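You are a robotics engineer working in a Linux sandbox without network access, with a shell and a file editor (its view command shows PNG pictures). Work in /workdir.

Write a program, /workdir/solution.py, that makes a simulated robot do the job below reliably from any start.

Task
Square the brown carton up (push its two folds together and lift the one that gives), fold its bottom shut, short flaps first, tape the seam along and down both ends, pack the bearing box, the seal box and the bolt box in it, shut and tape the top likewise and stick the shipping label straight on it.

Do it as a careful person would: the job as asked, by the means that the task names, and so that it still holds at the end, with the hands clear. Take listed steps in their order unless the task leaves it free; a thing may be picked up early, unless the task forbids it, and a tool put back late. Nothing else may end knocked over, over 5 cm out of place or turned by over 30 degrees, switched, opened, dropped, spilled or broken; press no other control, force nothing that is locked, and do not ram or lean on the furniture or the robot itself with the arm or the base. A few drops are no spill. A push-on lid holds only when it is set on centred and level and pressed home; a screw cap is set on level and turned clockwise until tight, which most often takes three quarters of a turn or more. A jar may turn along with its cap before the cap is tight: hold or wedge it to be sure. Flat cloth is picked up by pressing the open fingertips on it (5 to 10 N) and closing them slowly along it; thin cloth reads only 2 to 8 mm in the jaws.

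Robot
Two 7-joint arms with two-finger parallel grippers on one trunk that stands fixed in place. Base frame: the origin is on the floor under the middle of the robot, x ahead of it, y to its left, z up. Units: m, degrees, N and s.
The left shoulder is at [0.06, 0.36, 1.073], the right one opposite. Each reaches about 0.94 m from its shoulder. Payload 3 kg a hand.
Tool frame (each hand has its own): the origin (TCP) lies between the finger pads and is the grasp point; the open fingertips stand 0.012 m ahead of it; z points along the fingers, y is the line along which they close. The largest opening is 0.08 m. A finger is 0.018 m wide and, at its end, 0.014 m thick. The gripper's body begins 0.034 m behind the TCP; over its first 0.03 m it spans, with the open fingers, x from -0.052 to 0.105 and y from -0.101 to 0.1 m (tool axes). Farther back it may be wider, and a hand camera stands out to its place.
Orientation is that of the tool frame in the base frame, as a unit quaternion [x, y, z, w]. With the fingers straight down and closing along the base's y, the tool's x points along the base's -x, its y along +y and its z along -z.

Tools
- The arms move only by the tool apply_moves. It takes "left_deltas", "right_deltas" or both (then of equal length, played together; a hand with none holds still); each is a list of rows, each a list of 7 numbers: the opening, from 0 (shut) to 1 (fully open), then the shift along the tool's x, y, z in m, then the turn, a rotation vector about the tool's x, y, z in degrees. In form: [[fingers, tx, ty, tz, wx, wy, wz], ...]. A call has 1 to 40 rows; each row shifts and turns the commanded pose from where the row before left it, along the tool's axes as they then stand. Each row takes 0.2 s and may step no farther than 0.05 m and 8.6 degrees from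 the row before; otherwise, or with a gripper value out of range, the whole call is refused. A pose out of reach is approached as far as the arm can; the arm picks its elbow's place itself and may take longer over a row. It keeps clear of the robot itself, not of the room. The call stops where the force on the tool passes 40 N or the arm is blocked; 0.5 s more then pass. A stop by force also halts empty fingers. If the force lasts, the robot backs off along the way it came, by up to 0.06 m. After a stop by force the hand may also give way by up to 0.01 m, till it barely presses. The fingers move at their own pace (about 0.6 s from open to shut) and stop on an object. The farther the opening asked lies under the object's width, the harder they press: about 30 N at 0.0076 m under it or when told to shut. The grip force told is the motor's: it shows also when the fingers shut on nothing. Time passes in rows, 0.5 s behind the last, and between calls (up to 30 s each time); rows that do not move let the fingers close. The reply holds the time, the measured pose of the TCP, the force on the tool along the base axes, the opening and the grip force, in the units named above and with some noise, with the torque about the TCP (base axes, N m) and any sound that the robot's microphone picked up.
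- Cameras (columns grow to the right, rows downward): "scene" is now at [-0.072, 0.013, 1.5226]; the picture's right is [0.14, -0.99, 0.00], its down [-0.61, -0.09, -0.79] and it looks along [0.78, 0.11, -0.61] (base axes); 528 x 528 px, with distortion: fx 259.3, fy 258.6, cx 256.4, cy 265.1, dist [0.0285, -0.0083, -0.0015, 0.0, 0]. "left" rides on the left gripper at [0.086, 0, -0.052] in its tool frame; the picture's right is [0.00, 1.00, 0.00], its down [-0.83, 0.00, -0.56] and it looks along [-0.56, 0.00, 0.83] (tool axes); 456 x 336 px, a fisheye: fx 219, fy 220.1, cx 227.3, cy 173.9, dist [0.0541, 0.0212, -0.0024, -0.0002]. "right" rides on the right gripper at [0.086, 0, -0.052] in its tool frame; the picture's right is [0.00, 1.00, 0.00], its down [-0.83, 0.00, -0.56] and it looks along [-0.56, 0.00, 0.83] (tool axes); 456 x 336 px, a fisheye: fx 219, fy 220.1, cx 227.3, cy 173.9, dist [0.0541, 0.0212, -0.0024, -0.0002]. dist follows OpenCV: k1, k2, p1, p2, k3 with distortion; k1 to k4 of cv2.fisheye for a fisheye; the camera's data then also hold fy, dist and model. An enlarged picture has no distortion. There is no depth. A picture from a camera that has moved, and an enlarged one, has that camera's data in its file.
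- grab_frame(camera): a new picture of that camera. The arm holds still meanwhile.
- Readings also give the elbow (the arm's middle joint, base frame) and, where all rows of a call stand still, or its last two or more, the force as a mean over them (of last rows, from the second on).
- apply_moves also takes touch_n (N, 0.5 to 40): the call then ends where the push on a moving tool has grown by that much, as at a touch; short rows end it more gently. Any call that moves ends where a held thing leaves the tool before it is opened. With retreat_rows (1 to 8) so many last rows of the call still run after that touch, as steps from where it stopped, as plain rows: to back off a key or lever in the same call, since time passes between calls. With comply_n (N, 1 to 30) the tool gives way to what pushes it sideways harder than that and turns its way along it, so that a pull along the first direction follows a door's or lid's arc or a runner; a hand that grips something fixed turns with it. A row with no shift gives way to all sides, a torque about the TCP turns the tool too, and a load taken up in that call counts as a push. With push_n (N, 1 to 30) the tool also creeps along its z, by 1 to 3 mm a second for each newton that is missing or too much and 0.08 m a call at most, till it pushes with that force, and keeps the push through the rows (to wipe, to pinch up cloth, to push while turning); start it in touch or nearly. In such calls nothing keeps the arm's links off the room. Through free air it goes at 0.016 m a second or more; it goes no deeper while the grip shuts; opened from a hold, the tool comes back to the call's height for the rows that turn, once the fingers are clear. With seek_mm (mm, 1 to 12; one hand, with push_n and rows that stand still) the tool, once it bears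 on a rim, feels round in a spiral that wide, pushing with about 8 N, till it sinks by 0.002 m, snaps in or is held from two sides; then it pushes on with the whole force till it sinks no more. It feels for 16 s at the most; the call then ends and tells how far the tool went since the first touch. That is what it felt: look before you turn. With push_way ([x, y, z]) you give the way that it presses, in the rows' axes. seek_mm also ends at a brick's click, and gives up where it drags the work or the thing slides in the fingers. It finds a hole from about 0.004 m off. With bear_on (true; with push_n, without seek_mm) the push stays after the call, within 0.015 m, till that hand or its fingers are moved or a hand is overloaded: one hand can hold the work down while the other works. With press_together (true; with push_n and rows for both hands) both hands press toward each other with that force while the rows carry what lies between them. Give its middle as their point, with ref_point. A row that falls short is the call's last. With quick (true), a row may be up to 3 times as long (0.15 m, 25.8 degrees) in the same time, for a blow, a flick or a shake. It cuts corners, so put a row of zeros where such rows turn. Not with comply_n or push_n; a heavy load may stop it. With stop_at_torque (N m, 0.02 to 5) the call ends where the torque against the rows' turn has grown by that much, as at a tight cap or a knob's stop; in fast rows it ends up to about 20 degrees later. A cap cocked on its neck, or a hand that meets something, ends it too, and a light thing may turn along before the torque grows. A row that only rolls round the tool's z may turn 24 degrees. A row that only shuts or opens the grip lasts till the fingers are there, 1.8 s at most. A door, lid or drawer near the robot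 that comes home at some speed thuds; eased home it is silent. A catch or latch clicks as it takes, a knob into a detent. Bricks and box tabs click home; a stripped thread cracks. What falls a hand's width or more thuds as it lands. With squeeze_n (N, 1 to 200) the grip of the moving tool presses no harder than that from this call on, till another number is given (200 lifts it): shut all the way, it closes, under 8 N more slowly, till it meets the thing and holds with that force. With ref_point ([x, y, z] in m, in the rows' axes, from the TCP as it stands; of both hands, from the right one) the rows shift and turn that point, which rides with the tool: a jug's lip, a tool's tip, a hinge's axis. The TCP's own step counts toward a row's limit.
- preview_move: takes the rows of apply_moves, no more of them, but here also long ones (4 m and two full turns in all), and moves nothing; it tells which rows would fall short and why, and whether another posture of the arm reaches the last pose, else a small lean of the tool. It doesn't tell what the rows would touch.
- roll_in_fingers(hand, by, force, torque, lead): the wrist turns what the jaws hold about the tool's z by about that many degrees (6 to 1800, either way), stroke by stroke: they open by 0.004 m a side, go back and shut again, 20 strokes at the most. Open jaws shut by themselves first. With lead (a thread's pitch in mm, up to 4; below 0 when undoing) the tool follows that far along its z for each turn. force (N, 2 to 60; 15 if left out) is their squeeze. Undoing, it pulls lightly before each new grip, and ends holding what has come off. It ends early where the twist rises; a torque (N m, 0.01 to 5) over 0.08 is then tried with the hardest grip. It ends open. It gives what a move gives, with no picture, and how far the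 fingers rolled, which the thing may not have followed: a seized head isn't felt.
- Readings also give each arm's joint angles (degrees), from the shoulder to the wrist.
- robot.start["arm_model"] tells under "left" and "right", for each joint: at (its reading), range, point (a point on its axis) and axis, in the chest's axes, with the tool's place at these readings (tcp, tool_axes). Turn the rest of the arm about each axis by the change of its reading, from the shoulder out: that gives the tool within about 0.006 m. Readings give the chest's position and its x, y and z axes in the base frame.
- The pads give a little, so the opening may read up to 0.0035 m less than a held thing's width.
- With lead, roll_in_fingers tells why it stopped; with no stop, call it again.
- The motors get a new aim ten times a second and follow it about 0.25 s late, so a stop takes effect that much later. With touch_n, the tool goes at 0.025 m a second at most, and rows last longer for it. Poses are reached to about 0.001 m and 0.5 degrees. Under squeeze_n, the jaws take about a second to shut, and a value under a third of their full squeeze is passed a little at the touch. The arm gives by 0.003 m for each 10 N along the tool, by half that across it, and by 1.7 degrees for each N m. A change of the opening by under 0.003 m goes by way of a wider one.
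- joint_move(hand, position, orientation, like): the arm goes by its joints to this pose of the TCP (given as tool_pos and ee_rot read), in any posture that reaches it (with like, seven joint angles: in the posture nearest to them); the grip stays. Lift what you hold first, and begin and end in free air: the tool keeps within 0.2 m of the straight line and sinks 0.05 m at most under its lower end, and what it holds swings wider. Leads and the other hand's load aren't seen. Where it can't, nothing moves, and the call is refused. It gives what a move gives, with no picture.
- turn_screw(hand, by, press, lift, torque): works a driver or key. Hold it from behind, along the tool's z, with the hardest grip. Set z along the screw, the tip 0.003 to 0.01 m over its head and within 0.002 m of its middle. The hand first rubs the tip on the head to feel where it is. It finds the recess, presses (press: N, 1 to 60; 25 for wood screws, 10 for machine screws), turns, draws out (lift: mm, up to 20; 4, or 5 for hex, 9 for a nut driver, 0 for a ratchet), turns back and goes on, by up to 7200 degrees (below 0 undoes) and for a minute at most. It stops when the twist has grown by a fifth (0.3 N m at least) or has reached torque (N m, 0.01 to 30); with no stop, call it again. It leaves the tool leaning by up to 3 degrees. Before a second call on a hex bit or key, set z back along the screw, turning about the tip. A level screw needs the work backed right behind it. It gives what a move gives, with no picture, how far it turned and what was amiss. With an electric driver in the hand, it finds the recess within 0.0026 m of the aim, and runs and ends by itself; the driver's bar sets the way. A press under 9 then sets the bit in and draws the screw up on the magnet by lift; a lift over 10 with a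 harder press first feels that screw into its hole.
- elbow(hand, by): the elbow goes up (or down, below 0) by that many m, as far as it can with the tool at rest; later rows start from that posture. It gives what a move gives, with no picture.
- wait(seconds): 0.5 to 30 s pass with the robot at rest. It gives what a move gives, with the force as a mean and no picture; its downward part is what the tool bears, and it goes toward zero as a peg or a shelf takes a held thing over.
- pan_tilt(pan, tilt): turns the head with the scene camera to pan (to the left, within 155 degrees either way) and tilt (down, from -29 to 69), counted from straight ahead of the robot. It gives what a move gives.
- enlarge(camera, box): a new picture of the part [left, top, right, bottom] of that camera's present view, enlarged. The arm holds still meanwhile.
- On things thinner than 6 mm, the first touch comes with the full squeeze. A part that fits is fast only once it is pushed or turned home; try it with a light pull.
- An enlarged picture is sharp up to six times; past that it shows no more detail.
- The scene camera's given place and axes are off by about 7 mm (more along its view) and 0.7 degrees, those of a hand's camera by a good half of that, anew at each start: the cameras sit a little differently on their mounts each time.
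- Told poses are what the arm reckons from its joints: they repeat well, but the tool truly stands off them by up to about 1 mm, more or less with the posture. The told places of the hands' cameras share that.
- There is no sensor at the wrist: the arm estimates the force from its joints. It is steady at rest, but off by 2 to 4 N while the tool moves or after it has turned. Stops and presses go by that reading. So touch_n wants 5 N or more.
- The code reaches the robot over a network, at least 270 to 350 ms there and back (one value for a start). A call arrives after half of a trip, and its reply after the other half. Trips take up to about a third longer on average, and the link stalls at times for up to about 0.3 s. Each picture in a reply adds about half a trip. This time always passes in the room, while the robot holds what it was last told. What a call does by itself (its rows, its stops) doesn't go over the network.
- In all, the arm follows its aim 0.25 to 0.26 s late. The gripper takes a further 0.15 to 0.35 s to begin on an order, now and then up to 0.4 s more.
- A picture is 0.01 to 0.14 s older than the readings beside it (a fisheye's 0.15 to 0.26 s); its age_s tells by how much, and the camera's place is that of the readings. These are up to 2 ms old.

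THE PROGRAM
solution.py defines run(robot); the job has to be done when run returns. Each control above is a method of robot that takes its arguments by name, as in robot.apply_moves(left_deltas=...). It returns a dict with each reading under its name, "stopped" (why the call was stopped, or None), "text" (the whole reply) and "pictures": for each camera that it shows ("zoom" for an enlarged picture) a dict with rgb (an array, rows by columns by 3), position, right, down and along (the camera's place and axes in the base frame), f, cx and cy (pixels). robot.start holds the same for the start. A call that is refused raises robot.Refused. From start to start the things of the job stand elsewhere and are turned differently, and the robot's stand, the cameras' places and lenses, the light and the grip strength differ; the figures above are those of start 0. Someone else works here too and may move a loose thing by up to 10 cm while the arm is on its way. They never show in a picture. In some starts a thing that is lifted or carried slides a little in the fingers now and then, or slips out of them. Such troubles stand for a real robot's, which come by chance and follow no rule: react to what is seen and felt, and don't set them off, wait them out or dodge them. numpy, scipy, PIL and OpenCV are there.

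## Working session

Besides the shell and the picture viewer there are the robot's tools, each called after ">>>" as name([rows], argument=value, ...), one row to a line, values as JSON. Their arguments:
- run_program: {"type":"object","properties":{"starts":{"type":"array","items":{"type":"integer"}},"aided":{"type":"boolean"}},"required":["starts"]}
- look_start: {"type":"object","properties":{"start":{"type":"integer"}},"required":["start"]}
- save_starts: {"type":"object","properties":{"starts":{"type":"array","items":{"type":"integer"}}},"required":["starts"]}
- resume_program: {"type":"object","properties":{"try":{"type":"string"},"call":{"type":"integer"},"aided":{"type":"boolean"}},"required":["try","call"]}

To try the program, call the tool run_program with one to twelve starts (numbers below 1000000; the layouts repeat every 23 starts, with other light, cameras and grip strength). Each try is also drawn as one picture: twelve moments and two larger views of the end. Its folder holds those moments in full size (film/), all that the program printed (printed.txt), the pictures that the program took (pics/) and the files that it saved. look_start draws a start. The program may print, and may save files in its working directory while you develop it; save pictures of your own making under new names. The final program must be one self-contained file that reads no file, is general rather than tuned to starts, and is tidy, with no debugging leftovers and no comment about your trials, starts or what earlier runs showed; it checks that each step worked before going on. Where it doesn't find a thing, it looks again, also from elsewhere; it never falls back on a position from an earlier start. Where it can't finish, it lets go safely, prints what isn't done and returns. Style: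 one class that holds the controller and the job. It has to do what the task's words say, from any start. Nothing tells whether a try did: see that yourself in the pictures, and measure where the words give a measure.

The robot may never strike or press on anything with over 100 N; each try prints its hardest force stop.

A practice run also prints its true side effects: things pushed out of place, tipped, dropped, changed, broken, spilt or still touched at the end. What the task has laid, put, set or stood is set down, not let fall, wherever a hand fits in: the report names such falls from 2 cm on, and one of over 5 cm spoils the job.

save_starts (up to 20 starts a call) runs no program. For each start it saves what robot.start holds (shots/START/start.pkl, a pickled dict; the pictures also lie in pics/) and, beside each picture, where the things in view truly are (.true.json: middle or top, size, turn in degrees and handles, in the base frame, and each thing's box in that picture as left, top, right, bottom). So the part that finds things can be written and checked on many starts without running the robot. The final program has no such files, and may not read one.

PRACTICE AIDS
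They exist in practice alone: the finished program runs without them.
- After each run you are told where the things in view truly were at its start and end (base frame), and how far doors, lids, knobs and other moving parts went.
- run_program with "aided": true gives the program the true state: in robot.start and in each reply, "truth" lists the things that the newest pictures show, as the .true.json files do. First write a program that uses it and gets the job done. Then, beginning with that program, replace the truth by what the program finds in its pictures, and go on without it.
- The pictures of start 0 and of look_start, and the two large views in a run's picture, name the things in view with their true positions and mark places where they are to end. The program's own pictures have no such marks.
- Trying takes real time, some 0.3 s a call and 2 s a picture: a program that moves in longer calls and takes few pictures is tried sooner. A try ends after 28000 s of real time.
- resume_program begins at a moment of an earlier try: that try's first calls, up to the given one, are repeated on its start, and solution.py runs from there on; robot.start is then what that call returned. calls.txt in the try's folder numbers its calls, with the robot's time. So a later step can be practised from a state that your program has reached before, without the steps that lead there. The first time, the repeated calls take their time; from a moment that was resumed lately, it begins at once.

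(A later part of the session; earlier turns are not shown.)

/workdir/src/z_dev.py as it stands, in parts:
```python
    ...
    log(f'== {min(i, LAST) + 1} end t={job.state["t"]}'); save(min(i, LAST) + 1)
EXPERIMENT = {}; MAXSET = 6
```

```bash
cd /workdir; for s in 0 4; do grep -v "CAL\|calibr\|plan\|overlook\|park" runs/066_start$s/log.txt | sed 's/ w[0-9N].*//' | cut -c1-130 | tail -n +3; done
```

```text
    SEE 1 tape gun [ 823 -390    1    0] a0.97 err [-2. -1.  0.] cpu 0.5
GUN [ 0.823 -0.39   1.413  0.   ]
  drag_gun:1380        jm right [ 1 32 -4 93  5 31 -6]
  drag_gun:1381        t38 | r [ 826 -389  807] e[-0.1  0.2 -0.4] F[ 1  1 -1] o0
  drag_gun:1382        t43 | r [ 768 -373  818] e[-0.5  0.1 -0.2] F[ 0  1 -2] o0
    SEE 2 tape gun [ 767 -374   -4    0] a0.96 err [-1. -0.  0.] cpu 0.5
GUN [ 0.767 -0.374 -3.68   0.   ]
  grip_gun:1326        jm right [ -13   15   13  111   -4   54 -174]
  grip_gun:1327        t62 | r [ 667 -367  848] e[-0.4  0.2 -0.7] F[ 3 -2 -5] o64
    CONF 3 tape gun [ 3. -0.] a1.00
  grip_gun:1329        t65 | r [ 668 -367  770] e[ 0.5 -0.3  0.6] F[ 4  0 -4] o64
  grip_gun:1330        t68 | r [ 668 -367  769] e[ 0.3 -0.3  0.3] F[ 4 -1 -4] o22
  turn_gun_over:1407   t73 | r [ 667 -367 1065] e[-0.4 -0.2 -0.2] F[ 4 -1 -7] o22
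  turn_gun_over:1408   t74 | r [ 668 -368 1065] e[ 0.  -0.5 -0.2] F[ 4 -1 -7] o22
  turn_gun_over:1409   t81 | r [ 750 -360 1009] e[0.1 0.3 0.1] F[ 1  2 -5] o22
  turn_gun_over:1410   t82 | r [ 750 -360 1009] e[-0.1  0.2  0.3] F[ 2  2 -3] o22
  turn_gun_over:1411   t89 | r [ 559 -360  770] e[-0.5  0.5 -0.3] F[ 1  0 -1] o22
  turn_gun_over:1412   t91 | r [ 559 -360  770] e[-0.2  0.5 -0. ] F[ 2 -1 -1] o56
  turn_gun_over:1413   t92 | r [ 559 -360  870] e[-0.3 -0.   0. ] F[1 1 1] o56
    SEE 4 tape gun [ 663 -358    0    1] a0.88 err [0. 1. 0.] cpu 0.4
GUN [ 0.663 -0.358  0.073  1.   ]
  drag_gun:1380        jm right [ 63  -1 -63 142  -2  13   2]
  drag_gun:1381        t102 | r [ 613 -358  800] e[0.6 0.5 0.1] F[1 1 1] o0
  drag_gun:1382        t107 | r [ 672 -359  810] e[ 0.3 -0.  -0.1] F[0 2 0] o0
    SEE 5 tape gun [ 721 -359    0    1] a0.83 err [-1. -0.  0.] cpu 0.6
  grip_gun:1326        jm right [  -2    9    2  122    0   50 -180]
  grip_gun:1327        t130 | r [ 621 -360  838] e[-0.5 -0.4  0.1] F[ 3 -1 -4] o64
    CONF 6 tape gun [2. 0.] a0.96
  grip_gun:1329        t133 | r [ 621 -360  758] e[ 0.2 -0.5 -0. ] F[ 3  0 -3] o64
  grip_gun:1330        t136 | r [ 621 -360  758] e[ 0.  -0.5 -0.1] F[ 3  0 -3] o22
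  turn_gun_over:1407   t141 | r [ 621 -360 1065] e[-0.1 -0.2 -0.2] F[ 2 -1 -9] o22
  turn_gun_over:1408   t142 | r [ 621 -360 1064] e[ 0.  -0.2 -0.5] F[  2  -1 -10] o22
  turn_gun_over:1409   t149 | r [ 750 -360 1009] e[ 0.1  0.1 -0.3] F[ 2  2 -5] o22
  turn_gun_over:1410   t151 | r [ 750 -360 1010] e[-0.  -0.2  0.6] F[ 1  1 -2] o22
  turn_gun_over:1411   t157 | r [ 559 -361  770] e[-0.5 -0.9 -0.5] F[ 0  0 -2] o22
  turn_gun_over:1412   t159 | r [ 559 -361  770] e[-0.2 -0.6 -0. ] F[ 1  0 -1] o56
  turn_gun_over:1413   t161 | r [ 560 -360  870] e[ 0.2  0.3 -0.1] F[1 0 0] o56
    SEE 7 tape gun [ 664 -361    0    0] a1.00 err [-2.  0.  0.] cpu 0.6
  grip_gun:1326        jm right [-18  19  20 105  -7  64   4]
  grip_gun:1327        t175 | r [ 665 -361  849] e[ 0.5 -0.3  0.3] F[ 2  0 -1] o64
    CONF 8 tape gun [-2.  0.] a0.99
  grip_gun:1329        t178 | r [ 664 -360  769] e[-0.2  0.2 -0.3] F[ 2  0 -1] o64
  grip_gun:1330        t180 | r [ 664 -361  769] e[-0.2  0.   0.1] F[ 3  0 -1] o22
  pick_gun_up:1353     t181 | r [ 664 -361  793] e[-0.3  0.  -0.9] F[ 2 -1 -6] o22
  lay_gun_down:1417    t184 | r [ 823 -390  795] e[-0.  -0.2  0.8] F[ 2  3 -5] o22
  lay_gun_down:1418    t186 | r [ 823 -390  772] e[ 0.5 -0.6  0.8] F[ 1  2 -5] o22
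  lay_gun_down:1419    t188 | r [ 823 -390  771] e[ 0.4 -0.1  0.3] F[-1  4 -1] o56
  lay_gun_down:1421    t190 | r [ 822 -389  868] e[-0.3  0.2 -1.2] F[ 3  1 -2] o56
    SEE 9 tape gun [ 823 -390    1    0] a0.99 err [-1. -0.  0.] cpu 0.5
GUN [ 0.823 -0.39   1.437  0.   ]
== 2 end t=192.2
    SEE 1 tape gun [ 719 -362    3    0] a1.00 err [0. 0. 0.] cpu 0.5
GUN [ 0.719 -0.362  3.265  0.   ]
  drag_gun:1380        jm right [ -3  15   3 119  -2  21   1]
  drag_gun:1381        t39 | r [ 722 -361  808] e[-0.5  0.3  0.6] F[-2  0  0] o0
  drag_gun:1382        t44 | r [ 753 -310  818] e[-0.1  0.  -0.2] F[ 0  0 -2] o0
    SEE 2 tape gun [ 749 -311   -2    0] a1.00 err [-0.  1.  0.] cpu 0.5
GUN [ 0.749 -0.311 -1.939  0.   ]
  grip_gun:1326        jm right [ -11   13   16  115   -5   53 -170]
  grip_gun:1327        t63 | r [ 648 -307  850] e[-0.5  0.8  0.5] F[2 0 1] o64
    CONF 3 tape gun [ 4. -2.] a0.98
  grip_gun:1329        t65 | r [ 649 -308  769] e[0.2 0.  0.2] F[0 1 1] o64
  grip_gun:1330        t69 | r [ 649 -308  769] e[0.1 0.1 0. ] F[0 2 0] o22
  turn_gun_over:1407   t74 | r [ 650 -308 1065] e[ 0.6 -0.1 -0.4] F[ 1  1 -5] o22
  turn_gun_over:1408   t75 | r [ 649 -308 1065] e[ 0.  -0.2  0.2] F[ 0  2 -4] o22
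  turn_gun_over:1409   t82 | r [ 750 -360 1010] e[0.4 0.  1.2] F[-2 -1 -2] o22
  turn_gun_over:1410   t83 | r [ 750 -360 1010] e[0.3 0.1 0.8] F[-2 -2 -1] o22
  turn_gun_over:1411   t90 | r [ 559 -360  771] e[-0.2  0.1  0.4] F[-2  0  2] o22
  turn_gun_over:1412   t92 | r [ 559 -360  771] e[-0.2  0.2  0.3] F[ 0 -1  1] o56
  turn_gun_over:1413   t93 | r [ 559 -360  870] e[-0.7 -0.3 -0.1] F[ 0 -1  0] o56
    SEE 4 tape gun [ 665 -357    1    1] a0.90 err [2. 1. 1.] cpu 0.5
GUN [ 0.665 -0.357  0.609  1.   ]
  drag_gun:1380        jm right [ 63   0 -63 142   0  13   1]
  drag_gun:1381        t104 | r [ 614 -358  799] e[ 0.  -0.2 -0.5] F[-2 -2 -2] o0
  drag_gun:1382        t108 | r [ 674 -359  810] e[ 0.  -0.2 -0.4] F[-1 -2  0] o0
    SEE 5 tape gun [ 722 -358    1    1] a0.90 err [0. 1. 1.] cpu 0.5
  grip_gun:1326        jm right [  -2    9    2  122   -1   50 -180]
  grip_gun:1327        t131 | r [ 623 -359  839] e[0.2 0.5 0.7] F[ 0  0 -1] o64
    CONF 6 tape gun [-2. -2.] a0.90
  grip_gun:1329        t134 | r [ 623 -360  758] e[ 0.4 -0.3  0.2] F[0 0 1] o64
  grip_gun:1330        t137 | r [ 623 -360  758] e[ 0.3 -0.4 -0. ] F[0 0 1] o22
  turn_gun_over:1407   t142 | r [ 622 -359 1065] e[-0.5  0.1 -0.2] F[ 0  1 -6] o22
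  turn_gun_over:1408   t144 | r [ 622 -359 1065] e[-0.   0.2 -0.2] F[ 0  2 -5] o22
  turn_gun_over:1409   t150 | r [ 750 -360 1009] e[-0.2  0.2 -0.2] F[-1 -2 -4] o22
  turn_gun_over:1410   t152 | r [ 750 -360 1009] e[-0.  -0.2  0.2] F[-1  0 -4] o22
  turn_gun_over:1411   t159 | r [ 559 -360  770] e[ 0.1  0.1 -0.2] F[ 0  0 -1] o22
  turn_gun_over:1412   t160 | r [ 560 -360  770] e[ 0.2 -0.1  0.1] F[ 1 -1  1] o56
  turn_gun_over:1413   t161 | r [ 559 -360  870] e[ 0.  -0.1 -0.2] F[0 1 0] o56
    SEE 7 tape gun [ 664 -359    1    0] a0.97 err [1. 0. 1.] cpu 0.5
  grip_gun:1326        jm right [-18  19  19 106  -7  64   4]
  grip_gun:1327        t176 | r [ 664 -359  849] e[ 0.1 -0.3  0.2] F[ 0 -2  4] o64
    CONF 8 tape gun [-1.  1.] a0.99
  grip_gun:1329        t179 | r [ 664 -358  770] e[0.3 0.2 0.7] F[-2 -1  3] o64
  grip_gun:1330        t181 | r [ 664 -359  769] e[ 0.3 -0.2  0.3] F[-3 -1  6] o22
  pick_gun_up:1353     t182 | r [ 663 -359  794] e[-0.7 -0.1 -0.1] F[ 0 -1 -2] o22
  lay_gun_down:1417    t184 | r [ 718 -361  793] e[-0.8  0.1 -0.6] F[ 0 -2 -3] o22
  lay_gun_down:1418    t186 | r [ 719 -361  772] e[0.1 0.1 0.5] F[-1 -1 -3] o22
  lay_gun_down:1419    t188 | r [ 719 -362  771] e[-0.1 -0.   0.4] F[ 0 -1  2] o56
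  lay_gun_down:1421    t189 | r [ 719 -361  869] e[-0.3  0.   0.3] F[-1 -2  0] o56
    SEE 9 tape gun [ 718 -360    4    0] a1.00 err [-0.  1.  1.] cpu 0.5
GUN [ 0.718 -0.36   3.913  0.   ]
== 2 end t=190.9
```

```bash
cd /workdir; cat src/f_carton.py src/h_pack.py
```

```text
    # ------------------------------------------------------------------------ setting the carton up

    def carton_axes(self):
        """The middle of the carton's upper opening, and the directions across and along its seam."""
        return at_height(self.centre, self.rim), heading(self.bearing), heading(self.bearing + 90)

    def square_up(self):
        """Make the next move toward a square carton."""
        if self.shear > 45:
            self.true_corners()
        elif np.linalg.norm(self.centre - WORK_SPOT) < 0.01 and abs(self.bearing) < 3:
            self.open_carton()
        else:
            self.slide_flat_carton()

    def slide_flat_carton(self):
        """Slide the flat carton to the work spot under the fingertips, clear of the other things."""
        def pressing(share, height):
            centre, bearing = self.centre + (WORK_SPOT - self.centre) * share, self.bearing * (1 - share)
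            return [fingertips(at_height(centre + side * 0.085, TABLE + height), leaning(side))
                    for side in (heading(bearing + 90), heading(bearing - 90))]

        self.begin("flat", *pressing(0, 0))
        self.move_both(pressing(0, 0.025), jaws=0.6)
        self.move_both(pressing(0, 0.005), step=0.005)
        self.move_both(*[pressing(share, 0.005) for share in np.linspace(0, 1, 6)], step=0.008)
        self.move_both(pressing(1, 0.02), step=0.01)

    def open_carton(self):
        """Push the two folds together, lift the one that gives, and bend the corners past square."""
        def pinch(angle, press=None):
            middle = self.centre - heading(self.bearing + 90) * np.interp(angle, [30, 120], [0, 0.026])
            return fold_pinch(middle, self.bearing, angle, press)

        self.begin("flat", *pinch(2, -0.008))
        self.move_both([shifted(pose, Z * 0.02) for pose in pinch(2, -0.008)], jaws=0.6)
        self.move_both(pinch(2, -0.008), pinch(2), step=0.004)
        self.move_both(*[pinch(angle) for angle in (*range(3, 12), *range(12, 133, 3))])
        self.call("wait", seconds=CREASE_TIME)
        self.move_both(*[pinch(angle) for angle in range(129, 86, -3)])
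        side = heading(self.bearing + 90)
        self.move_both([shifted(pose, side * away + Z * 0.03) for pose, away in zip(pinch(87), (0.03, -0.03))],
                       step=0.02)
        self.shear = 80.0

    def true_corners(self):
        """Draw the top of the lying carton sideways until its corners are right angles."""
        def on_top(shear, press):
            side = heading(self.bearing + 90)
            aside = WIDTH * (cos(self.shear) / 2 - cos(shear)) - 0.05
            return fingertips(self.centre + side * aside + Z * (TABLE + 2 * BOARD + WIDTH * sin(shear) - press),
                              leaning(-side))

        self.begin("flat", right=on_top(self.shear, 0))
        self.move(right=on_top(self.shear, -0.015), jaws=0.6)
        self.move(right=[on_top(shear, 0.004) for shear in np.linspace(self.shear, 90.5, 7)], step=0.005)
        self.move(right=on_top(90.5, -0.01), step=0.004)
        self.shear = 90.0

    def tip(self, centre, across, half, pitches, clear, goal):
        """Clamp the carton between the hands, lift it to `clear`, tip it and set it down at `goal`."""
        def set_down():
            self.carried = None
            self.move_both(clamp(goal + Z * 0.01, Y, held, end), step=0.02)
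            self.move_both(clamp(goal, Y, held, end), step=0.004)
            self.move_both(clamp(goal, Y, half + 0.018, end), step=0.008)

        (start, end), held = pitches, half - 0.005
        self.move_both(clamp(centre, across, held, start), step=0.008)
        if (self.give("left") - self.give("right")) @ across < 0.004:
            raise RuntimeError("the carton is not between the hands")
        self.carried = ("left", set_down)
        self.move_both(clamp(at_height(centre, clear), across, held, start),
                       *[clamp(at_height(centre + (goal - centre) * k, clear), unit(across + (Y - across) * k), held,
                               start + (end - start) * k) for k in np.linspace(0, 1, 14)], step=0.02)
        set_down()

    def stand_bottom_up(self):
        """Tip the lying carton onto its top flaps."""
        self.persist("squaring the carton up", self.is_square, self.square_up)
        centre, across = at_height(self.centre, TABLE + BOARD + WIDTH / 2), heading(self.bearing + 90)
        half = LENGTH / 2 + BOARD
        self.begin("tip", *clamp(centre, across, half + 0.02, 35))
        self.move_both(clamp(centre, across, half + 0.02, 35), jaws=1.0)
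        self.tip(centre, across, half, (35, -55), 0.90, at_height(WORK_SPOT, RIM_BOTTOM_UP - HEIGHT / 2))
        self.lying = False

    def turn_upright(self):
        """Turn the carton over onto its taped bottom, by two quarter turns about its cross axis."""
        self.find_carton()
        self.slide_between_hands(90, WORK_SPOT)
        half, spot, pitch = WIDTH / 2 + BOARD, at_height(WORK_SPOT, RIM_BOTTOM_UP - HEIGHT / 2), SLIDING_PITCH
        for clear, height in ((0.925, TABLE + BOARD + LENGTH / 2), (0.875, RIM_UPRIGHT - HEIGHT / 2 + 0.001)):
            self.move_both(*[clamp(spot, Y, half + 0.018, angle) for angle in np.linspace(pitch, -56, 12)])
            self.tip(spot, Y, half, (-56, 34), clear, at_height(spot, height))
            spot, pitch = at_height(spot, height), 34
        self.rim, self.folds = RIM_UPRIGHT, np.zeros(4)

    def turn_to(self, bearing, spot=WORK_SPOT, slack=1):
        """Slide the standing carton round and onto a spot."""
        self.persist("sliding the carton round", lambda: self.stands_at(bearing, spot, slack),
                     lambda: (self.slide_by_flap if self.folds[0] < 75 else self.slide_between_hands)(bearing, spot))

    def slide_by_flap(self, bearing, spot):
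        def holding(share, lift):
            angle = self.bearing + (bearing - self.bearing) * share
            edge, normal = flap_axes(-heading(angle), self.folds[0])
            hinge = self.centre + (spot - self.centre) * share - heading(angle) * WIDTH / 2 + Z * (self.rim + lift)
            return hinge + edge * (FLAP - 0.015) + normal * BOARD / 2, leaning(heading(angle - 90), 0, edge)

        grasp = holding(0, 0)
        self.begin("slide", right=grasp)
        self.move(right=[shifted(grasp, -grasp[1][:, 2] * 0.05), grasp], step=0.025, jaws=0.6)
        self.grip("right", 0.0)
        self.move(right=[holding(share, 0.001) for share in np.linspace(0, 1, 16)], step=0.01)
        self.grip("right", 0.5)

    def slide_between_hands(self, bearing, spot):
        def holding(share, gap):
            height = self.rim - HEIGHT / 2 + min(0.008, 0.032 * share, 0.032 * (1 - share))
            return clamp(at_height(self.centre + (spot - self.centre) * share, height),
                         heading(self.bearing + (bearing - self.bearing) * share), WIDTH / 2 + BOARD + gap, SLIDING_PITCH)

        self.begin("turn", *holding(0, 0.03), height=0.1)
        self.move_both(holding(0, 0.02), jaws=0.8)
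        self.move_both(*[holding(share, -0.005) for share in np.linspace(0, 1, 9)], holding(1, 0.018), step=0.008)

    # ------------------------------------------------------------------------ flaps

    def fold_short_flaps(self):
        """Fold both short flaps in at once, so that the pushes cancel, and a little too far."""
        def pushing(fold, gap=0.0):
            radius = np.interp(fold, [60, 110], [0.05, 0.036])
            poses = []
            for side in (along, -along):
                up, outward = flap_axes(side, -40)
                poses.append(on_flap_face(top + side * LENGTH / 2 - Z * SHORT_FLAP_DROP, side, fold, radius,
                                          leaning(outward * sin(25) - across * cos(25), 0, up), gap))
            return poses

        self.turn_to(0.0)
        top, across, along = self.carton_axes()
        start = min(*self.folds[SHORT], 0)
        self.begin("short", *pushing(start, 0.025))
        self.move_both([shifted(pose, Z * 0.06 + side * 0.03) for pose, side in zip(pushing(start, 0.025), (along, -along))],
                       pushing(start, 0.025), jaws=0.0)
        self.move_both(*[pushing(fold) for fold in np.arange(120, start, -5)[::-1]])
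        self.call("wait", seconds=CREASE_TIME)
        self.move_both(*[pushing(fold) for fold in range(110, 29, -10)], pushing(30, 0.02))
        self.folds[SHORT] = 63

    def fold_long_flaps(self):
        """Fold the long flaps over the short ones, and end with the left hand holding both down.

        One hand always pins the carton, or the other would push it over the table.
        """
        def pushing(hand, fold, gap=0.0):
            side, offset = (across, 0.0) if hand == "left" else (-across, -0.045)
            hinge, lean = top + side * WIDTH / 2 + along * offset, np.interp(fold, [-25, 0, 20, 45], [47, 30, 30, 38])
            if fold < 48:
                return on_flap_edge(hinge, side, fold, lean, 0.003 - gap)
            radius = np.interp(fold, [48, 85], [0.066, 0.045])
            return on_flap_face(hinge, side, fold, radius, leaning(side, lean), gap)

        self.turn_to(TAPING_BEARING)
        top, across, along = self.carton_axes()
        near, far = self.folds[LONG]
        hold = (top + across * 0.047 + Z * 0.011, leaning(across))
        folds = np.linspace(near, 92, 28)
        pushes = [pushing("right", fold, np.interp(fold, [80, 92], [0, -0.005])) for fold in folds]
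        self.begin("long", hold, pushing("right", near, 0.013))
        self.folds[LONG] = 52
        self.jaws.update(left=1.0, right=0.6)
        if far < 20:
            self.move(shifted(hold, Z * 0.05), pushing("right", near, 0.013))
            self.move(left=hold, step=0.01)
            self.move([shifted(hold, -Z * np.interp(fold, [0, 30], [0, 0.006])) for fold in folds], pushes, step=0.005)
            self.move(left=shifted(hold, Z * 0.1))
        else:
            self.move(right=pushing("right", near, 0.013))
            self.move(right=pushes, step=0.005)
        self.move(left=[pushing("left", far, 0.03), pushing("left", far, 0.011)])
        self.move(left=[pushing("left", fold) for fold in np.linspace(far, 92, 28)], step=0.005)
        self.move(left=[pushing("left", fold, 0.02) for fold in (80, 65, 50, 35)], step=0.02)
        both = self.holding_seam()
        self.move(left=[shifted(both, Z * 0.13 + across * 0.06 + along * 0.03), shifted(both, Z * 0.07 + across * 0.02)],
                  jaws=0.45)
        self.move(left=[shifted(both, Z * 0.03 + across * 0.005), both], step=0.006)
        self.move(right=shifted(self.aim["right"], Z * 0.06 - across * 0.05 - along * 0.02), step=0.02)

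    def holding_seam(self):
        """The left hand's pose with one finger on each long flap, where the tape comes last."""
        top, _, along = self.carton_axes()
        return fingertips(top + along * 0.08 + Z * (BOARD - 0.006), leaning(along, 20), HALF_FINGER)

    def spread_flaps(self, flaps):
        """Bend a pair of flaps outward, to make room for a hand."""
        def inside(fold, lift=0.0):
            return [fingertips(top + side * reach + flap_axes(side, fold)[0] * 0.055 + Z * lift,
                               leaning(side, 15), HALF_FINGER) for side in (outward, -outward)]

        bearing, spot, reach = (0, WORK_SPOT, LENGTH / 2) if flaps == SHORT else (90, PACKING_SPOT, WIDTH / 2)
        self.turn_to(bearing, spot)
        top, outward = self.carton_axes()[0], heading(self.bearing + 90 - bearing)
        self.begin("spread", *inside(14))
        self.move_both(inside(14), jaws=0.8)
        self.move_both(*[inside(fold) for fold in np.linspace(14, -80, 16)], step=0.01)
        self.move_both(inside(-50), inside(-20, 0.02), step=0.015)
        self.folds[flaps] = -38

    def raise_long_flaps(self):
        """Push both long flaps back from outside until they stand upright again."""
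        def outside(reach):
            return [fingertips(top + side * reach + Z * 0.048, leaning(side, 15), -HALF_FINGER)
                    for side in (across, -across)]

        self.turn_to(90, PACKING_SPOT)
        top, across, _ = self.carton_axes()
        self.begin("spread", *outside(0.145))
        self.move_both(outside(0.145), jaws=0.8)
        self.move_both(outside(0.075), outside(0.11), step=0.01)
        self.folds[LONG] = -15

    # ------------------------------------------------------------------------ packing

    def obstacles(self, but=None):
        """The feeder with its label, the loose boxes and the carton, as solids."""
        centre, bearing = self.label
        return [*feeder_shape(*centre[:2], bearing), *label_shape(*centre[:2], bearing), *self.carton_shape(),
                *[block(*box) for name, box in self.boxes.items() if name != but]]

    def placings(self, name):
        """Poses that put a box on the pile, tilted so that the hand fits between the spread flaps."""
        length, width, height = BOXES[name]
        top, across, _ = self.carton_axes()
        pile_height = sum(size[2] for other, size in BOXES.items() if other not in self.boxes)
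        pile = at_height(top + across * PILE_OFFSET, TABLE + BOARD + pile_height)
        for tilt, offset in itertools.product((26, 16, 8), (0.12, 0, -0.12, -0.24)):
            grip = vec(offset * length, 0, min(height + 0.001, 0.028))
            place = (pile + rotation(Z, self.bearing) @ grip, leaning(across, -tilt))
            room = clearance(swept(place, width, (0, 0.02, 0.05)), self.carton_shape()[:6])
            if room > -0.003:
                yield room, grip, tilt, place

    def packing_way(self, name, centre, placings, spare=0.0):
        """For a box at `centre`, the best posture, grasp, way and placing pose that the arm can follow, if any."""
        _, bearing, (length, width, _) = self.boxes[name]
        obstacles, options = self.obstacles(but=name), []
        turns = range(0, 360, 90 if length == width else 180)
        for (inside, grip, tilt, place), turn in itertools.product(placings, turns):
            azimuth = (bearing + turn + 60) % 360 - 60
            grasp = (at_height(centre, TABLE) + rotation(Z, azimuth) @ grip, leaning(heading(azimuth), -tilt))
            if self.stretch("left", grasp) < FULL_STRETCH - 2 * spare:
                room = clearance(swept(grasp, width + 0.02, (0, 0.04, 0.08)), obstacles)
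                if room > 0.004 + spare:
                    merit = min(room, inside, 0.012) - abs(grip[0]) * 0.3 - abs(azimuth - 90) * 2e-5
                    options.append((merit, self.carrying_way(grasp, place, azimuth, tilt)))
        for _, (grasp, *carry, place) in sorted(options, key=lambda option: -option[0])[:3 if spare else 8]:
            posture, margin = self.plan("left", [carry[0], grasp, *carry, place], obstacles)
            if margin > 5 + 1000 * spare:
                return posture, grasp, carry, place
        return None

    def carrying_way(self, grasp, place, azimuth, tilt):
        """From a grasp over the flaps to the placing pose, turning the way that the wrist can."""
        start, goal = (at_height(pose[0], self.rim + 0.135) for pose in (grasp, place))
        over = [(start + (goal - start) * k, leaning(heading(azimuth + (self.bearing - azimuth) * k), -tilt))
                for k in np.linspace(0, 1, 5)]
        return [grasp, *over, place]

    def drag_route(self, name, placings):
        """The posture and the poses for the first leg of the shortest drag that takes a box to where it can be gripped.

        The search goes over a grid of places and a few stances of the hand; each change of stance begins a leg.
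        """
        def place(cell):
            return centre + vec(*cell, 0) * 0.015

        @lru_cache(None)
        def pressing(cell, stance):
            (azimuth, sign), point = stance, at_height(place(cell), TABLE + size[2])
            free = clearance([block(point, bearing, size)], obstacles) > 0.006
            if cell != (0, 0) and not (free and point[0] > NEAREST_PLACE and 0 < point[1] < LEFT_LIMIT - 0.05):
                return None
            poses = (fingertips(point, leaning(heading(azimuth), sign * lean), sign * HALF_FINGER)
                     for lean in range(1, 60 if sign < 0 else 30, 2))
            near = itertools.islice((pose for pose in poses if self.stretch("left", pose) < FULL_STRETCH - 0.001), 0, 18, 3)
            return next((pose for pose in near if clearance(hand_blocks(pose, 0.02), obstacles) > 0), None)

        def onward(cell, stance):
            steps = [(math.hypot(x, y), ((cell[0] + x, cell[1] + y), stance))
                     for x, y in itertools.product((-1, 0, 1), repeat=2)] if stance else []
            turns = [(12 + abs(other[0]) / 20, (cell, other)) for other in DRAGGING_STANCES]
            return [(cost, stop) for cost, stop in steps + turns if stop not in cramped and pressing(*stop)]

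        @lru_cache(None)
        def grippable(cell):
            return cell != (0, 0) and self.packing_way(name, place(cell), placings, spare=0.004)

        (centre, bearing, size), obstacles, cramped = self.boxes[name], self.obstacles(but=name), set()
        while route := shortest_route(((0, 0), None), onward, lambda cell, _: grippable(cell)):
            tight = {stop for stop in route if self.plan("left", [pressing(*stop)], obstacles)[1] < 2}
            if not tight:
                leg = [pressing(*stop) for stop in itertools.takewhile(lambda stop: stop[1] == route[0][1], route)]
                return self.plan("left", [lifted(leg[0], HOVER), *leg, lifted(leg[-1], HOVER)], obstacles)[0], leg
            cramped |= tight
        return None

    def drag_box(self, name, posture, way):
        self.swing_to("left", lifted(way[0], HOVER), posture)
        self.move(left=shifted(way[0], Z * 0.06), jaws=0.25)
        self.confirm(name, "left", [block(*self.boxes[name])])
        self.move(left=shifted(way[0], Z * 0.012))
        self.move(left=[shifted(pose, -Z * 0.002) for pose in way], step=0.005)
        self.move(left=shifted(way[-1], Z * 0.01), step=0.004)
        self.move(left=lifted(way[-1], HOVER))

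    def pack_box(self, name):
        """Put a box on the pile in the middle of the carton.

        A box that cannot be gripped where it is gets dragged, or pushed out from under a flap by the carton itself.
        """
        def put_back():
            self.move(left=[lifted(self.aim["left"], carry[0][0][2]), *carry[2::-1], shifted(grasp, Z * 0.02)])
            self.move(left=grasp, step=0.005)

        for _ in range(5):
            if "right" in self.parked:
                self.turn_to(90, PACKING_SPOT)
                self.stand_aside()
            self.find_boxes(list(BOXES)[list(BOXES).index(name):])
            placings = list(self.placings(name))
            if way := self.packing_way(name, self.boxes[name][0], placings):
                break
            if route := self.drag_route(name, placings):
                self.drag_box(name, *route)
            else:
                self.turn_to(90, PACKING_SPOT + Y * 0.07)
        else:
            raise RuntimeError(f"the {name} cannot be gripped")
        posture, grasp, carry, place = way
        _, width, height = BOXES[name]
        self.swing_to("left", carry[0], posture)
        self.move(left=shifted(grasp, Z * 0.07), jaws=min(1.0, (width + 0.02) / SPAN))
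        self.confirm(name, "left", [block(*self.boxes[name])])
        self.move(left=grasp, step=0.01)
        if not height - 0.005 < self.grip("left", 0.0) < width + 0.005:
            raise RuntimeError(f"the {name} is not in the hand")
        self.carried = ("left", put_back)
        self.move(left=shifted(grasp, Z * 0.02), step=0.01)
        self.move(left=carry)
        self.confirm("carton", "scene", self.carton_shape())
        self.move(left=shifted(place, Z * 0.04), step=0.015)
        self.move(left=lifted(place, grasp[0][2] + BOARD - 0.004), step=0.003, touch_n=8)
        self.grip("left", (self.opening("left") + 0.013) / SPAN)
        self.carried = None
        self.move(left=carry[-1], step=0.02)
```

```bash
cd /workdir; grep -n -B12 -A14 "SETBACK.*bearing" runs/064_start24/log.txt | sed 's/ w[0-9N].*//' | cut -c1-150 | grep -v "park\|plan"; grep -h SETBACK runs/064_start*/log.txt | cut -c1-90 | sort | uniq -c
```

```text
240-  stand_aside:804      t604 | r [ 563 -372 1094] e[ 0.  -0.5  0.3] F[2 1 2] o80
241-  overlook:933         jm left [14 26 -8 82  5 84  6]
242-    SEE 29 label [787 394 -38] a0.96 err [-1. -0.  0.] cpu 0.1
243-    SEE 30 bearing box [609 338 116] a0.88 err [ 0. -1.  1.] cpu 0.1
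244-    SEE 31 seal box [659 252 151] a0.79 err [-1.  2.  1.] cpu 0.1
245-    SEE 32 bolt box [891 224  89] a0.93 err [-3.  1. -0.] cpu 0.1
247-  pack_box:1515        jm left [-49  29  65 111 -45  81 -30]
248-  pack_box:1516        t615 | l [606 344 835] e[-0.8 -0.1  0.1] F[-2  2 -4] o76
249-    CONF 33 bearing box [-0.  2.] a0.96
250-  pack_box:1518        t618 | l [609 343 776] e[ 2.  -1.3 11.4] F[-6  3 26] o75
251-  pack_box:1519        t620 | l [606 344 765] e[-0.5  0.2 -0.1] F[-2  0 -2] o0
252:SETBACK RuntimeError('the bearing box is not in the hand') {'left': [-36, 51, 47, 110, -64, 69, -16], 'right': [-10, -7, 6, 123, 9, 68, -116]}
253-  withdraw:814         t621 | r [ 562 -371 1094] e[-0.1  0.3  0.2] F[ 0 -2  2] o80
254-  withdraw:815         t623 | r [ 563 -374 1134] e[-0.   0.5  0.3] F[ 1 -2  0] o80
255-  withdraw:814         t625 | l [606 344 765] e[-0.5  0.2  0. ] F[-2  0 -2] o12
256-  withdraw:815         t626 | l [610 336 803] e[-0.3 -0.1  0.3] F[-2  0 -3] o12
259-    SEE 34 carton [647 -53  90  88 -38 -39 -36 -35] a0.92 err [-0. -0.  0. -2.  0.  0.  1.  1.] cpu 1.3
260-    COVER bearing box 0.000
261-  stand_aside:804      t640 | r [ 563 -372 1094] e[ 0.  -0.2  0. ] F[0 0 1] o80
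262-  overlook:933         jm left [ 5 26  3 82  0 84  8]
263-    SEE 35 label [787 394 -38] a0.98 err [-1. -0.  0.] cpu 0.1
264-    SEE 36 bearing box [662 374 123] a0.76 err [-1. -1.  1.] cpu 0.1
265-    SEE 37 seal box [660 251 150] a0.88 err [-0.  1.  0.] cpu 0.1
266-    SEE 38 bolt box [891 224  89] a0.93 err [-3.  1. -0.] cpu 0.1
      1 SETBACK RuntimeError('a pose was out of reach') {'left': [-11, 60, 53, 74, -10, 65, -92], 
      1 SETBACK RuntimeError('stopped in row 31 (right hand): the held thing left the tool; the co
      1 SETBACK RuntimeError('stopped in row 40 (right hand): the held thing left the tool; the co
      1 SETBACK RuntimeError('stopped in row 9 (left hand): the held thing left the tool; the comm
      1 SETBACK RuntimeError('the bearing box is not in the hand') {'left': [-36, 51, 47, 110, -64
      1 SETBACK RuntimeError('the label has moved') {'left': [-2, 31, 10, 118, -132, 20, 51], 'rig
      1 SETBACK RuntimeError('the label has moved') {'left': [10, 33, 1, 114, -96, 30, 41], 'right
      1 SETBACK RuntimeError('the label has moved') {'left': [10, 35, -8, 112, -108, 19, 45], 'rig
      1 SETBACK RuntimeError('the label has moved') {'left': [47, 48, -45, 112, 142, 17, -19], 'ri
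      1 SETBACK RuntimeError('the label has moved') {'left': [54, 42, -41, 116, 147, 18, -31], 'ri
      1 SETBACK RuntimeError('the label is not to be seen') {'left': [14, 26, -8, 82, 5, 84, 5], '
      1 SETBACK RuntimeError('the label is not to be seen') {'left': [21, 27, -17, 82, 9, 84, 3], 
      1 SETBACK RuntimeError('the seal box has moved') {'left': [-3, 40, 10, 104, -55, 22, -102], 
      4 SETBACK RuntimeError('the tape gun is not to be seen') {'left': [20, 32, 14, 116, -30, 15,
```

```bash
cd /workdir; sed -i 's/MAXSET = 6/MAXSET = 12/' src/z_dev.py; ./build.py; ./dry.sh 2>&1 | grep "^==\|FAILED\|SETBACK\|Error" | cut -c1-100 | tail -4; ./build.py
```

```text
== 13 shutting and taping the top t=552.8999999999877
== 14 sticking the label on t=749.1000000000182
== 15 putting the tape gun back t=817.4000000000281
== 16 end t=830.0000000000291
```

>>> run_program(starts=[28,30,31,32,33,34,46,47,48,49,50,52], aided=true)

```text
start 28: the program ran to its end; ended at 1228 s after 532 calls; force stops 0; side effects: none; picture: runs/067_start28/film.png
truly, at the start (base frame, m): brown carton middle [0.667, 0.054, 0.742], turned -71.0 degrees; bearing box middle [0.779, 0.391, 0.752], turned -92.0 degrees; brown carton inside top [0.625, 0.04, 0.818], turned -71.0 degrees; seal box middle [0.748, 0.278, 0.75], turned -64.0 degrees; bolt box middle [0.908, 0.168, 0.757], turned -105.0 degrees; shipping label middle [0.917, 0.313, 0.815], turned -101.0 degrees; brown carton front bottom flap middle [0.583, 0.026, 0.742], turned to 0.0 degrees (shut 90.0, open 0.0); brown carton back bottom flap middle [0.631, -0.116, 0.751], turned to 0.0 degrees (shut 90.0, open 0.0); brown carton left bottom flap middle [0.577, 0.056, 0.748], turned to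 0.0 degrees (shut 90.0, open 0.0); brown carton left wall middle [0.657, 0.083, 0.748], turned to 2.0 degrees (shut 90.0, open 0.0); brown carton back wall middle [0.715, -0.088, 0.751], turned to 178.0 degrees (shut 90.0, open 0.0); brown carton left top flap middle [0.738, 0.11, 0.748], turned to 0.0 degrees (shut 90.0, open 0.0); brown carton front top flap middle [0.751, 0.083, 0.742], turned to 0.0 degrees (shut 90.0, open 0.0); brown carton back top flap middle [0.799, -0.059, 0.751], turned to 0.0 degrees (shut 90.0, open 0.0)
truly, at the end (base frame, m): brown carton middle [0.624, -0.131, 0.793], turned 149.0 degrees; shipping label middle [0.677, -0.033, 0.845], turned -120.0 degrees; brown carton left top flap middle [0.719, -0.099, 0.839], turned to 89.7 degrees (shut 90.0, open 0.0); brown carton front top flap middle [0.644, -0.098, 0.843], turned to 90.0 degrees (shut 90.0, open 0.0); brown carton right top flap middle [0.602, -0.027, 0.839], turned to 89.7 degrees (shut 90.0, open 0.0); brown carton back top flap middle [0.677, -0.028, 0.843], turned to 90.0 degrees (shut 90.0, open 0.0); brown carton left wall middle [0.753, -0.117, 0.792], turned to 87.6 degrees (shut 90.0, open 0.0); brown carton right wall middle [0.568, -0.009, 0.792], turned to 87.6 degrees (shut 90.0, open 0.0); brown carton back wall middle [0.697, 0.005, 0.792], turned to 92.4 degrees (shut 90.0, open 0.0); blue tape gun middle [0.796, -0.343, 0.769], turned 7.0 degrees
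truly, parts that move: brown carton front bottom flap turns from 90 (shut) to 0 (open) degrees: 0 at the start, 0 to 90.4 on the way, 89.9 at the end; brown carton back bottom flap turns from 90 (shut) to 0 (open) degrees: 0 at the start, 0 to 90.3 on the way, 89.9 at the end; brown carton left bottom flap turns from 90 (shut) to 0 (open) degrees: 0 at the start, 0 to 107.9 on the way, 89.7 at the end; brown carton left wall turns from 90 (shut) to 0 (open) degrees: 2 at the start, 2 to 135 on the way, 87.6 at the end; brown carton back wall turns from 90 (shut) to 0 (open) degrees: 178 at the start, 45 to 178 on the way, 92.4 at the end; brown carton left top flap turns from 90 (shut) to 0 (open) degrees: 0 at the start, -75.3 to 107.5 on the way, 89.7 at the end; brown carton front top flap turns from 90 (shut) to 0 (open) degrees: 0 at the start, -78.5 to 90.4 on the way, 90 at the end; brown carton back top flap turns from 90 (shut) to 0 (open) degrees: 0 at the start, -78.1 to 90.3 on the way, 90 at the end

start 30: the program ran to its end; ended at 1199 s after 528 calls; force stops 0; side effects: none; picture: runs/067_start30/film.png
truly, at the start (base frame, m): bearing box middle [0.659, 0.329, 0.752], turned -95.0 degrees; brown carton inside top [0.68, 0.029, 0.818], turned -94.0 degrees; seal box middle [0.658, 0.219, 0.75], turned -99.0 degrees; bolt box middle [0.922, 0.164, 0.757], turned -95.0 degrees; shipping label middle [0.751, 0.272, 0.815], turned -81.0 degrees; brown carton back bottom flap middle [0.624, -0.117, 0.751], turned to 0.0 degrees (shut 90.0, open 0.0); brown carton back wall middle [0.713, -0.124, 0.751], turned to 178.0 degrees (shut 90.0, open 0.0); brown carton back top flap middle [0.802, -0.131, 0.751], turned to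 0.0 degrees (shut 90.0, open 0.0); brown carton front bottom flap middle [0.636, 0.032, 0.742], turned to 0.0 degrees (shut 90.0, open 0.0); brown carton left bottom flap middle [0.642, 0.062, 0.748], turned to 0.0 degrees (shut 90.0, open 0.0); label feeder middle [0.777, 0.276, 0.777], turned -81.0 degrees; brown carton left wall middle [0.727, 0.055, 0.748], turned to 2.0 degrees (shut 90.0, open 0.0); brown carton front top flap middle [0.813, 0.019, 0.742], turned to 0.0 degrees (shut 90.0, open 0.0); blue tape gun middle [0.81, -0.353, 0.769], turned 2.0 degrees; brown carton left top flap middle [0.812, 0.049, 0.748], turned to 0.0 degrees (shut 90.0, open 0.0)
truly, at the end (base frame, m): brown carton middle [0.624, -0.13, 0.792], turned 150.0 degrees; shipping label middle [0.676, -0.031, 0.845], turned -120.0 degrees; brown carton left top flap middle [0.719, -0.099, 0.839], turned to 89.7 degrees (shut 90.0, open 0.0); brown carton right top flap middle [0.602, -0.026, 0.839], turned to 89.7 degrees (shut 90.0, open 0.0); brown carton front top flap middle [0.643, -0.097, 0.843], turned to 90.0 degrees (shut 90.0, open 0.0); brown carton back top flap middle [0.677, -0.028, 0.843], turned to 90.0 degrees (shut 90.0, open 0.0); brown carton left wall middle [0.752, -0.117, 0.792], turned to 87.5 degrees (shut 90.0, open 0.0); brown carton right wall middle [0.568, -0.008, 0.792], turned to 87.5 degrees (shut 90.0, open 0.0); brown carton back wall middle [0.696, 0.005, 0.792], turned to 92.5 degrees (shut 90.0, open 0.0); blue tape gun middle [0.81, -0.352, 0.769], turned 3.0 degrees; label feeder middle [0.777, 0.276, 0.777], turned -81.0 degrees
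truly, parts that move: brown carton back bottom flap turns from 90 (shut) to 0 (open) degrees: 0 at the start, 0 to 90.3 on the way, 90 at the end; brown carton back wall turns from 90 (shut) to 0 (open) degrees: 178 at the start, 45 to 178 on the way, 92.5 at the end; brown carton back top flap turns from 90 (shut) to 0 (open) degrees: 0 at the start, -78.1 to 90.3 on the way, 90 at the end; brown carton front bottom flap turns from 90 (shut) to 0 (open) degrees: 0 at the start, 0 to 90.4 on the way, 90 at the end; brown carton left bottom flap turns from 90 (shut) to 0 (open) degrees: 0 at the start, 0 to 110.1 on the way, 89.7 at the end; brown carton left wall turns from 90 (shut) to 0 (open) degrees: 2 at the start, 2 to 135 on the way, 87.5 at the end; brown carton front top flap turns from 90 (shut) to 0 (open) degrees: 0 at the start, -78.2 to 90.4 on the way, 90 at the end; brown carton left top flap turns from 90 (shut) to 0 (open) degrees: 0 at the start, -75.2 to 108.5 on the way, 89.7 at the end

start 31: the program ran to its end; ended at 1152 s after 525 calls; force stops 0; side effects: none; picture: runs/067_start31/film.png
truly, at the start (base frame, m): brown carton middle [0.73, 0.06, 0.742], turned -90.0 degrees; bearing box middle [0.65, 0.34, 0.752], turned -93.0 degrees; brown carton inside top [0.685, 0.06, 0.818], turned -90.0 degrees; seal box middle [0.66, 0.24, 0.75], turned -86.0 degrees; bolt box middle [0.91, 0.175, 0.757], turned -93.0 degrees; shipping label middle [0.815, 0.335, 0.815], turned -90.0 degrees; brown carton back bottom flap middle [0.641, -0.09, 0.751], turned to 0.0 degrees (shut 90.0, open 0.0); brown carton right bottom flap middle [0.645, -0.12, 0.744], turned to -0.0 degrees (shut 90.0, open 0.0); brown carton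 front bottom flap middle [0.641, 0.06, 0.742], turned to 0.0 degrees (shut 90.0, open 0.0); brown carton left bottom flap middle [0.645, 0.09, 0.748], turned to 0.0 degrees (shut 90.0, open 0.0); brown carton back wall middle [0.73, -0.09, 0.751], turned to 178.0 degrees (shut 90.0, open 0.0); brown carton left wall middle [0.73, 0.09, 0.748], turned to 2.0 degrees (shut 90.0, open 0.0); label feeder middle [0.841, 0.335, 0.777], turned -90.0 degrees; brown carton back top flap middle [0.819, -0.09, 0.751], turned to 0.0 degrees (shut 90.0, open 0.0); brown carton front top flap middle [0.819, 0.06, 0.742], turned to 0.0 degrees (shut 90.0, open 0.0); brown carton left top flap middle [0.815, 0.09, 0.748], turned to 0.0 degrees (shut 90.0, open 0.0)
truly, at the end (base frame, m): brown carton middle [0.622, -0.13, 0.793], turned 150.0 degrees; shipping label middle [0.673, -0.031, 0.845], turned -121.0 degrees; brown carton left top flap middle [0.716, -0.098, 0.839], turned to 89.7 degrees (shut 90.0, open 0.0); brown carton right top flap middle [0.599, -0.026, 0.839], turned to 89.7 degrees (shut 90.0, open 0.0); brown carton front top flap middle [0.641, -0.097, 0.843], turned to 90.0 degrees (shut 90.0, open 0.0); brown carton back top flap middle [0.674, -0.027, 0.843], turned to 90.0 degrees (shut 90.0, open 0.0); brown carton right wall middle [0.565, -0.008, 0.792], turned to 87.5 degrees (shut 90.0, open 0.0); brown carton left wall middle [0.75, -0.115, 0.792], turned to 87.5 degrees (shut 90.0, open 0.0); brown carton back wall middle [0.694, 0.006, 0.792], turned to 92.5 degrees (shut 90.0, open 0.0); blue tape gun middle [0.753, -0.355, 0.769], turned 11.0 degrees
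truly, parts that move: brown carton back bottom flap turns from 90 (shut) to 0 (open) degrees: 0 at the start, -0.2 to 90.3 on the way, 89.9 at the end; brown carton right bottom flap turns from 90 (shut) to 0 (open) degrees: -0 at the start, -0 to 108.4 on the way, 89.7 at the end; brown carton front bottom flap turns from 90 (shut) to 0 (open) degrees: 0 at the start, -0.1 to 90.4 on the way, 89.9 at the end; brown carton left bottom flap turns from 90 (shut) to 0 (open) degrees: 0 at the start, 0 to 110.8 on the way, 89.7 at the end; brown carton back wall turns from 90 (shut) to 0 (open) degrees: 178 at the start, 45 to 178 on the way, 92.5 at the end; brown carton left wall turns from 90 (shut) to 0 (open) degrees: 2 at the start, 2 to 135 on the way, 87.5 at the end; brown carton back top flap turns from 90 (shut) to 0 (open) degrees: 0 at the start, -78.4 to 90.3 on the way, 90 at the end; brown carton front top flap turns from 90 (shut) to 0 (open) degrees: 0 at the start, -78 to 90.4 on the way, 90 at the end

start 32: the program ran to its end; ended at 1720 s after 761 calls; force stops 1, the hardest at 45 N; side effects: none; picture: runs/067_start32/film.png
truly, at the start (base frame, m): brown carton middle [0.73, 0.06, 0.742], turned -90.0 degrees; bearing box middle [0.65, 0.34, 0.752], turned -93.0 degrees; brown carton inside top [0.685, 0.06, 0.818], turned -90.0 degrees; seal box middle [0.66, 0.24, 0.75], turned -86.0 degrees; bolt box middle [0.91, 0.175, 0.757], turned -93.0 degrees; shipping label middle [0.815, 0.335, 0.815], turned -90.0 degrees; brown carton back bottom flap middle [0.641, -0.09, 0.751], turned to 0.0 degrees (shut 90.0, open 0.0); brown carton right bottom flap middle [0.645, -0.12, 0.744], turned to -0.0 degrees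 (shut 90.0, open 0.0); label feeder middle [0.841, 0.335, 0.777], turned -90.0 degrees; brown carton front bottom flap middle [0.641, 0.06, 0.742], turned to 0.0 degrees (shut 90.0, open 0.0); brown carton left bottom flap middle [0.645, 0.09, 0.748], turned to 0.0 degrees (shut 90.0, open 0.0); brown carton back wall middle [0.73, -0.09, 0.751], turned to 178.0 degrees (shut 90.0, open 0.0); brown carton left wall middle [0.73, 0.09, 0.748], turned to 2.0 degrees (shut 90.0, open 0.0)
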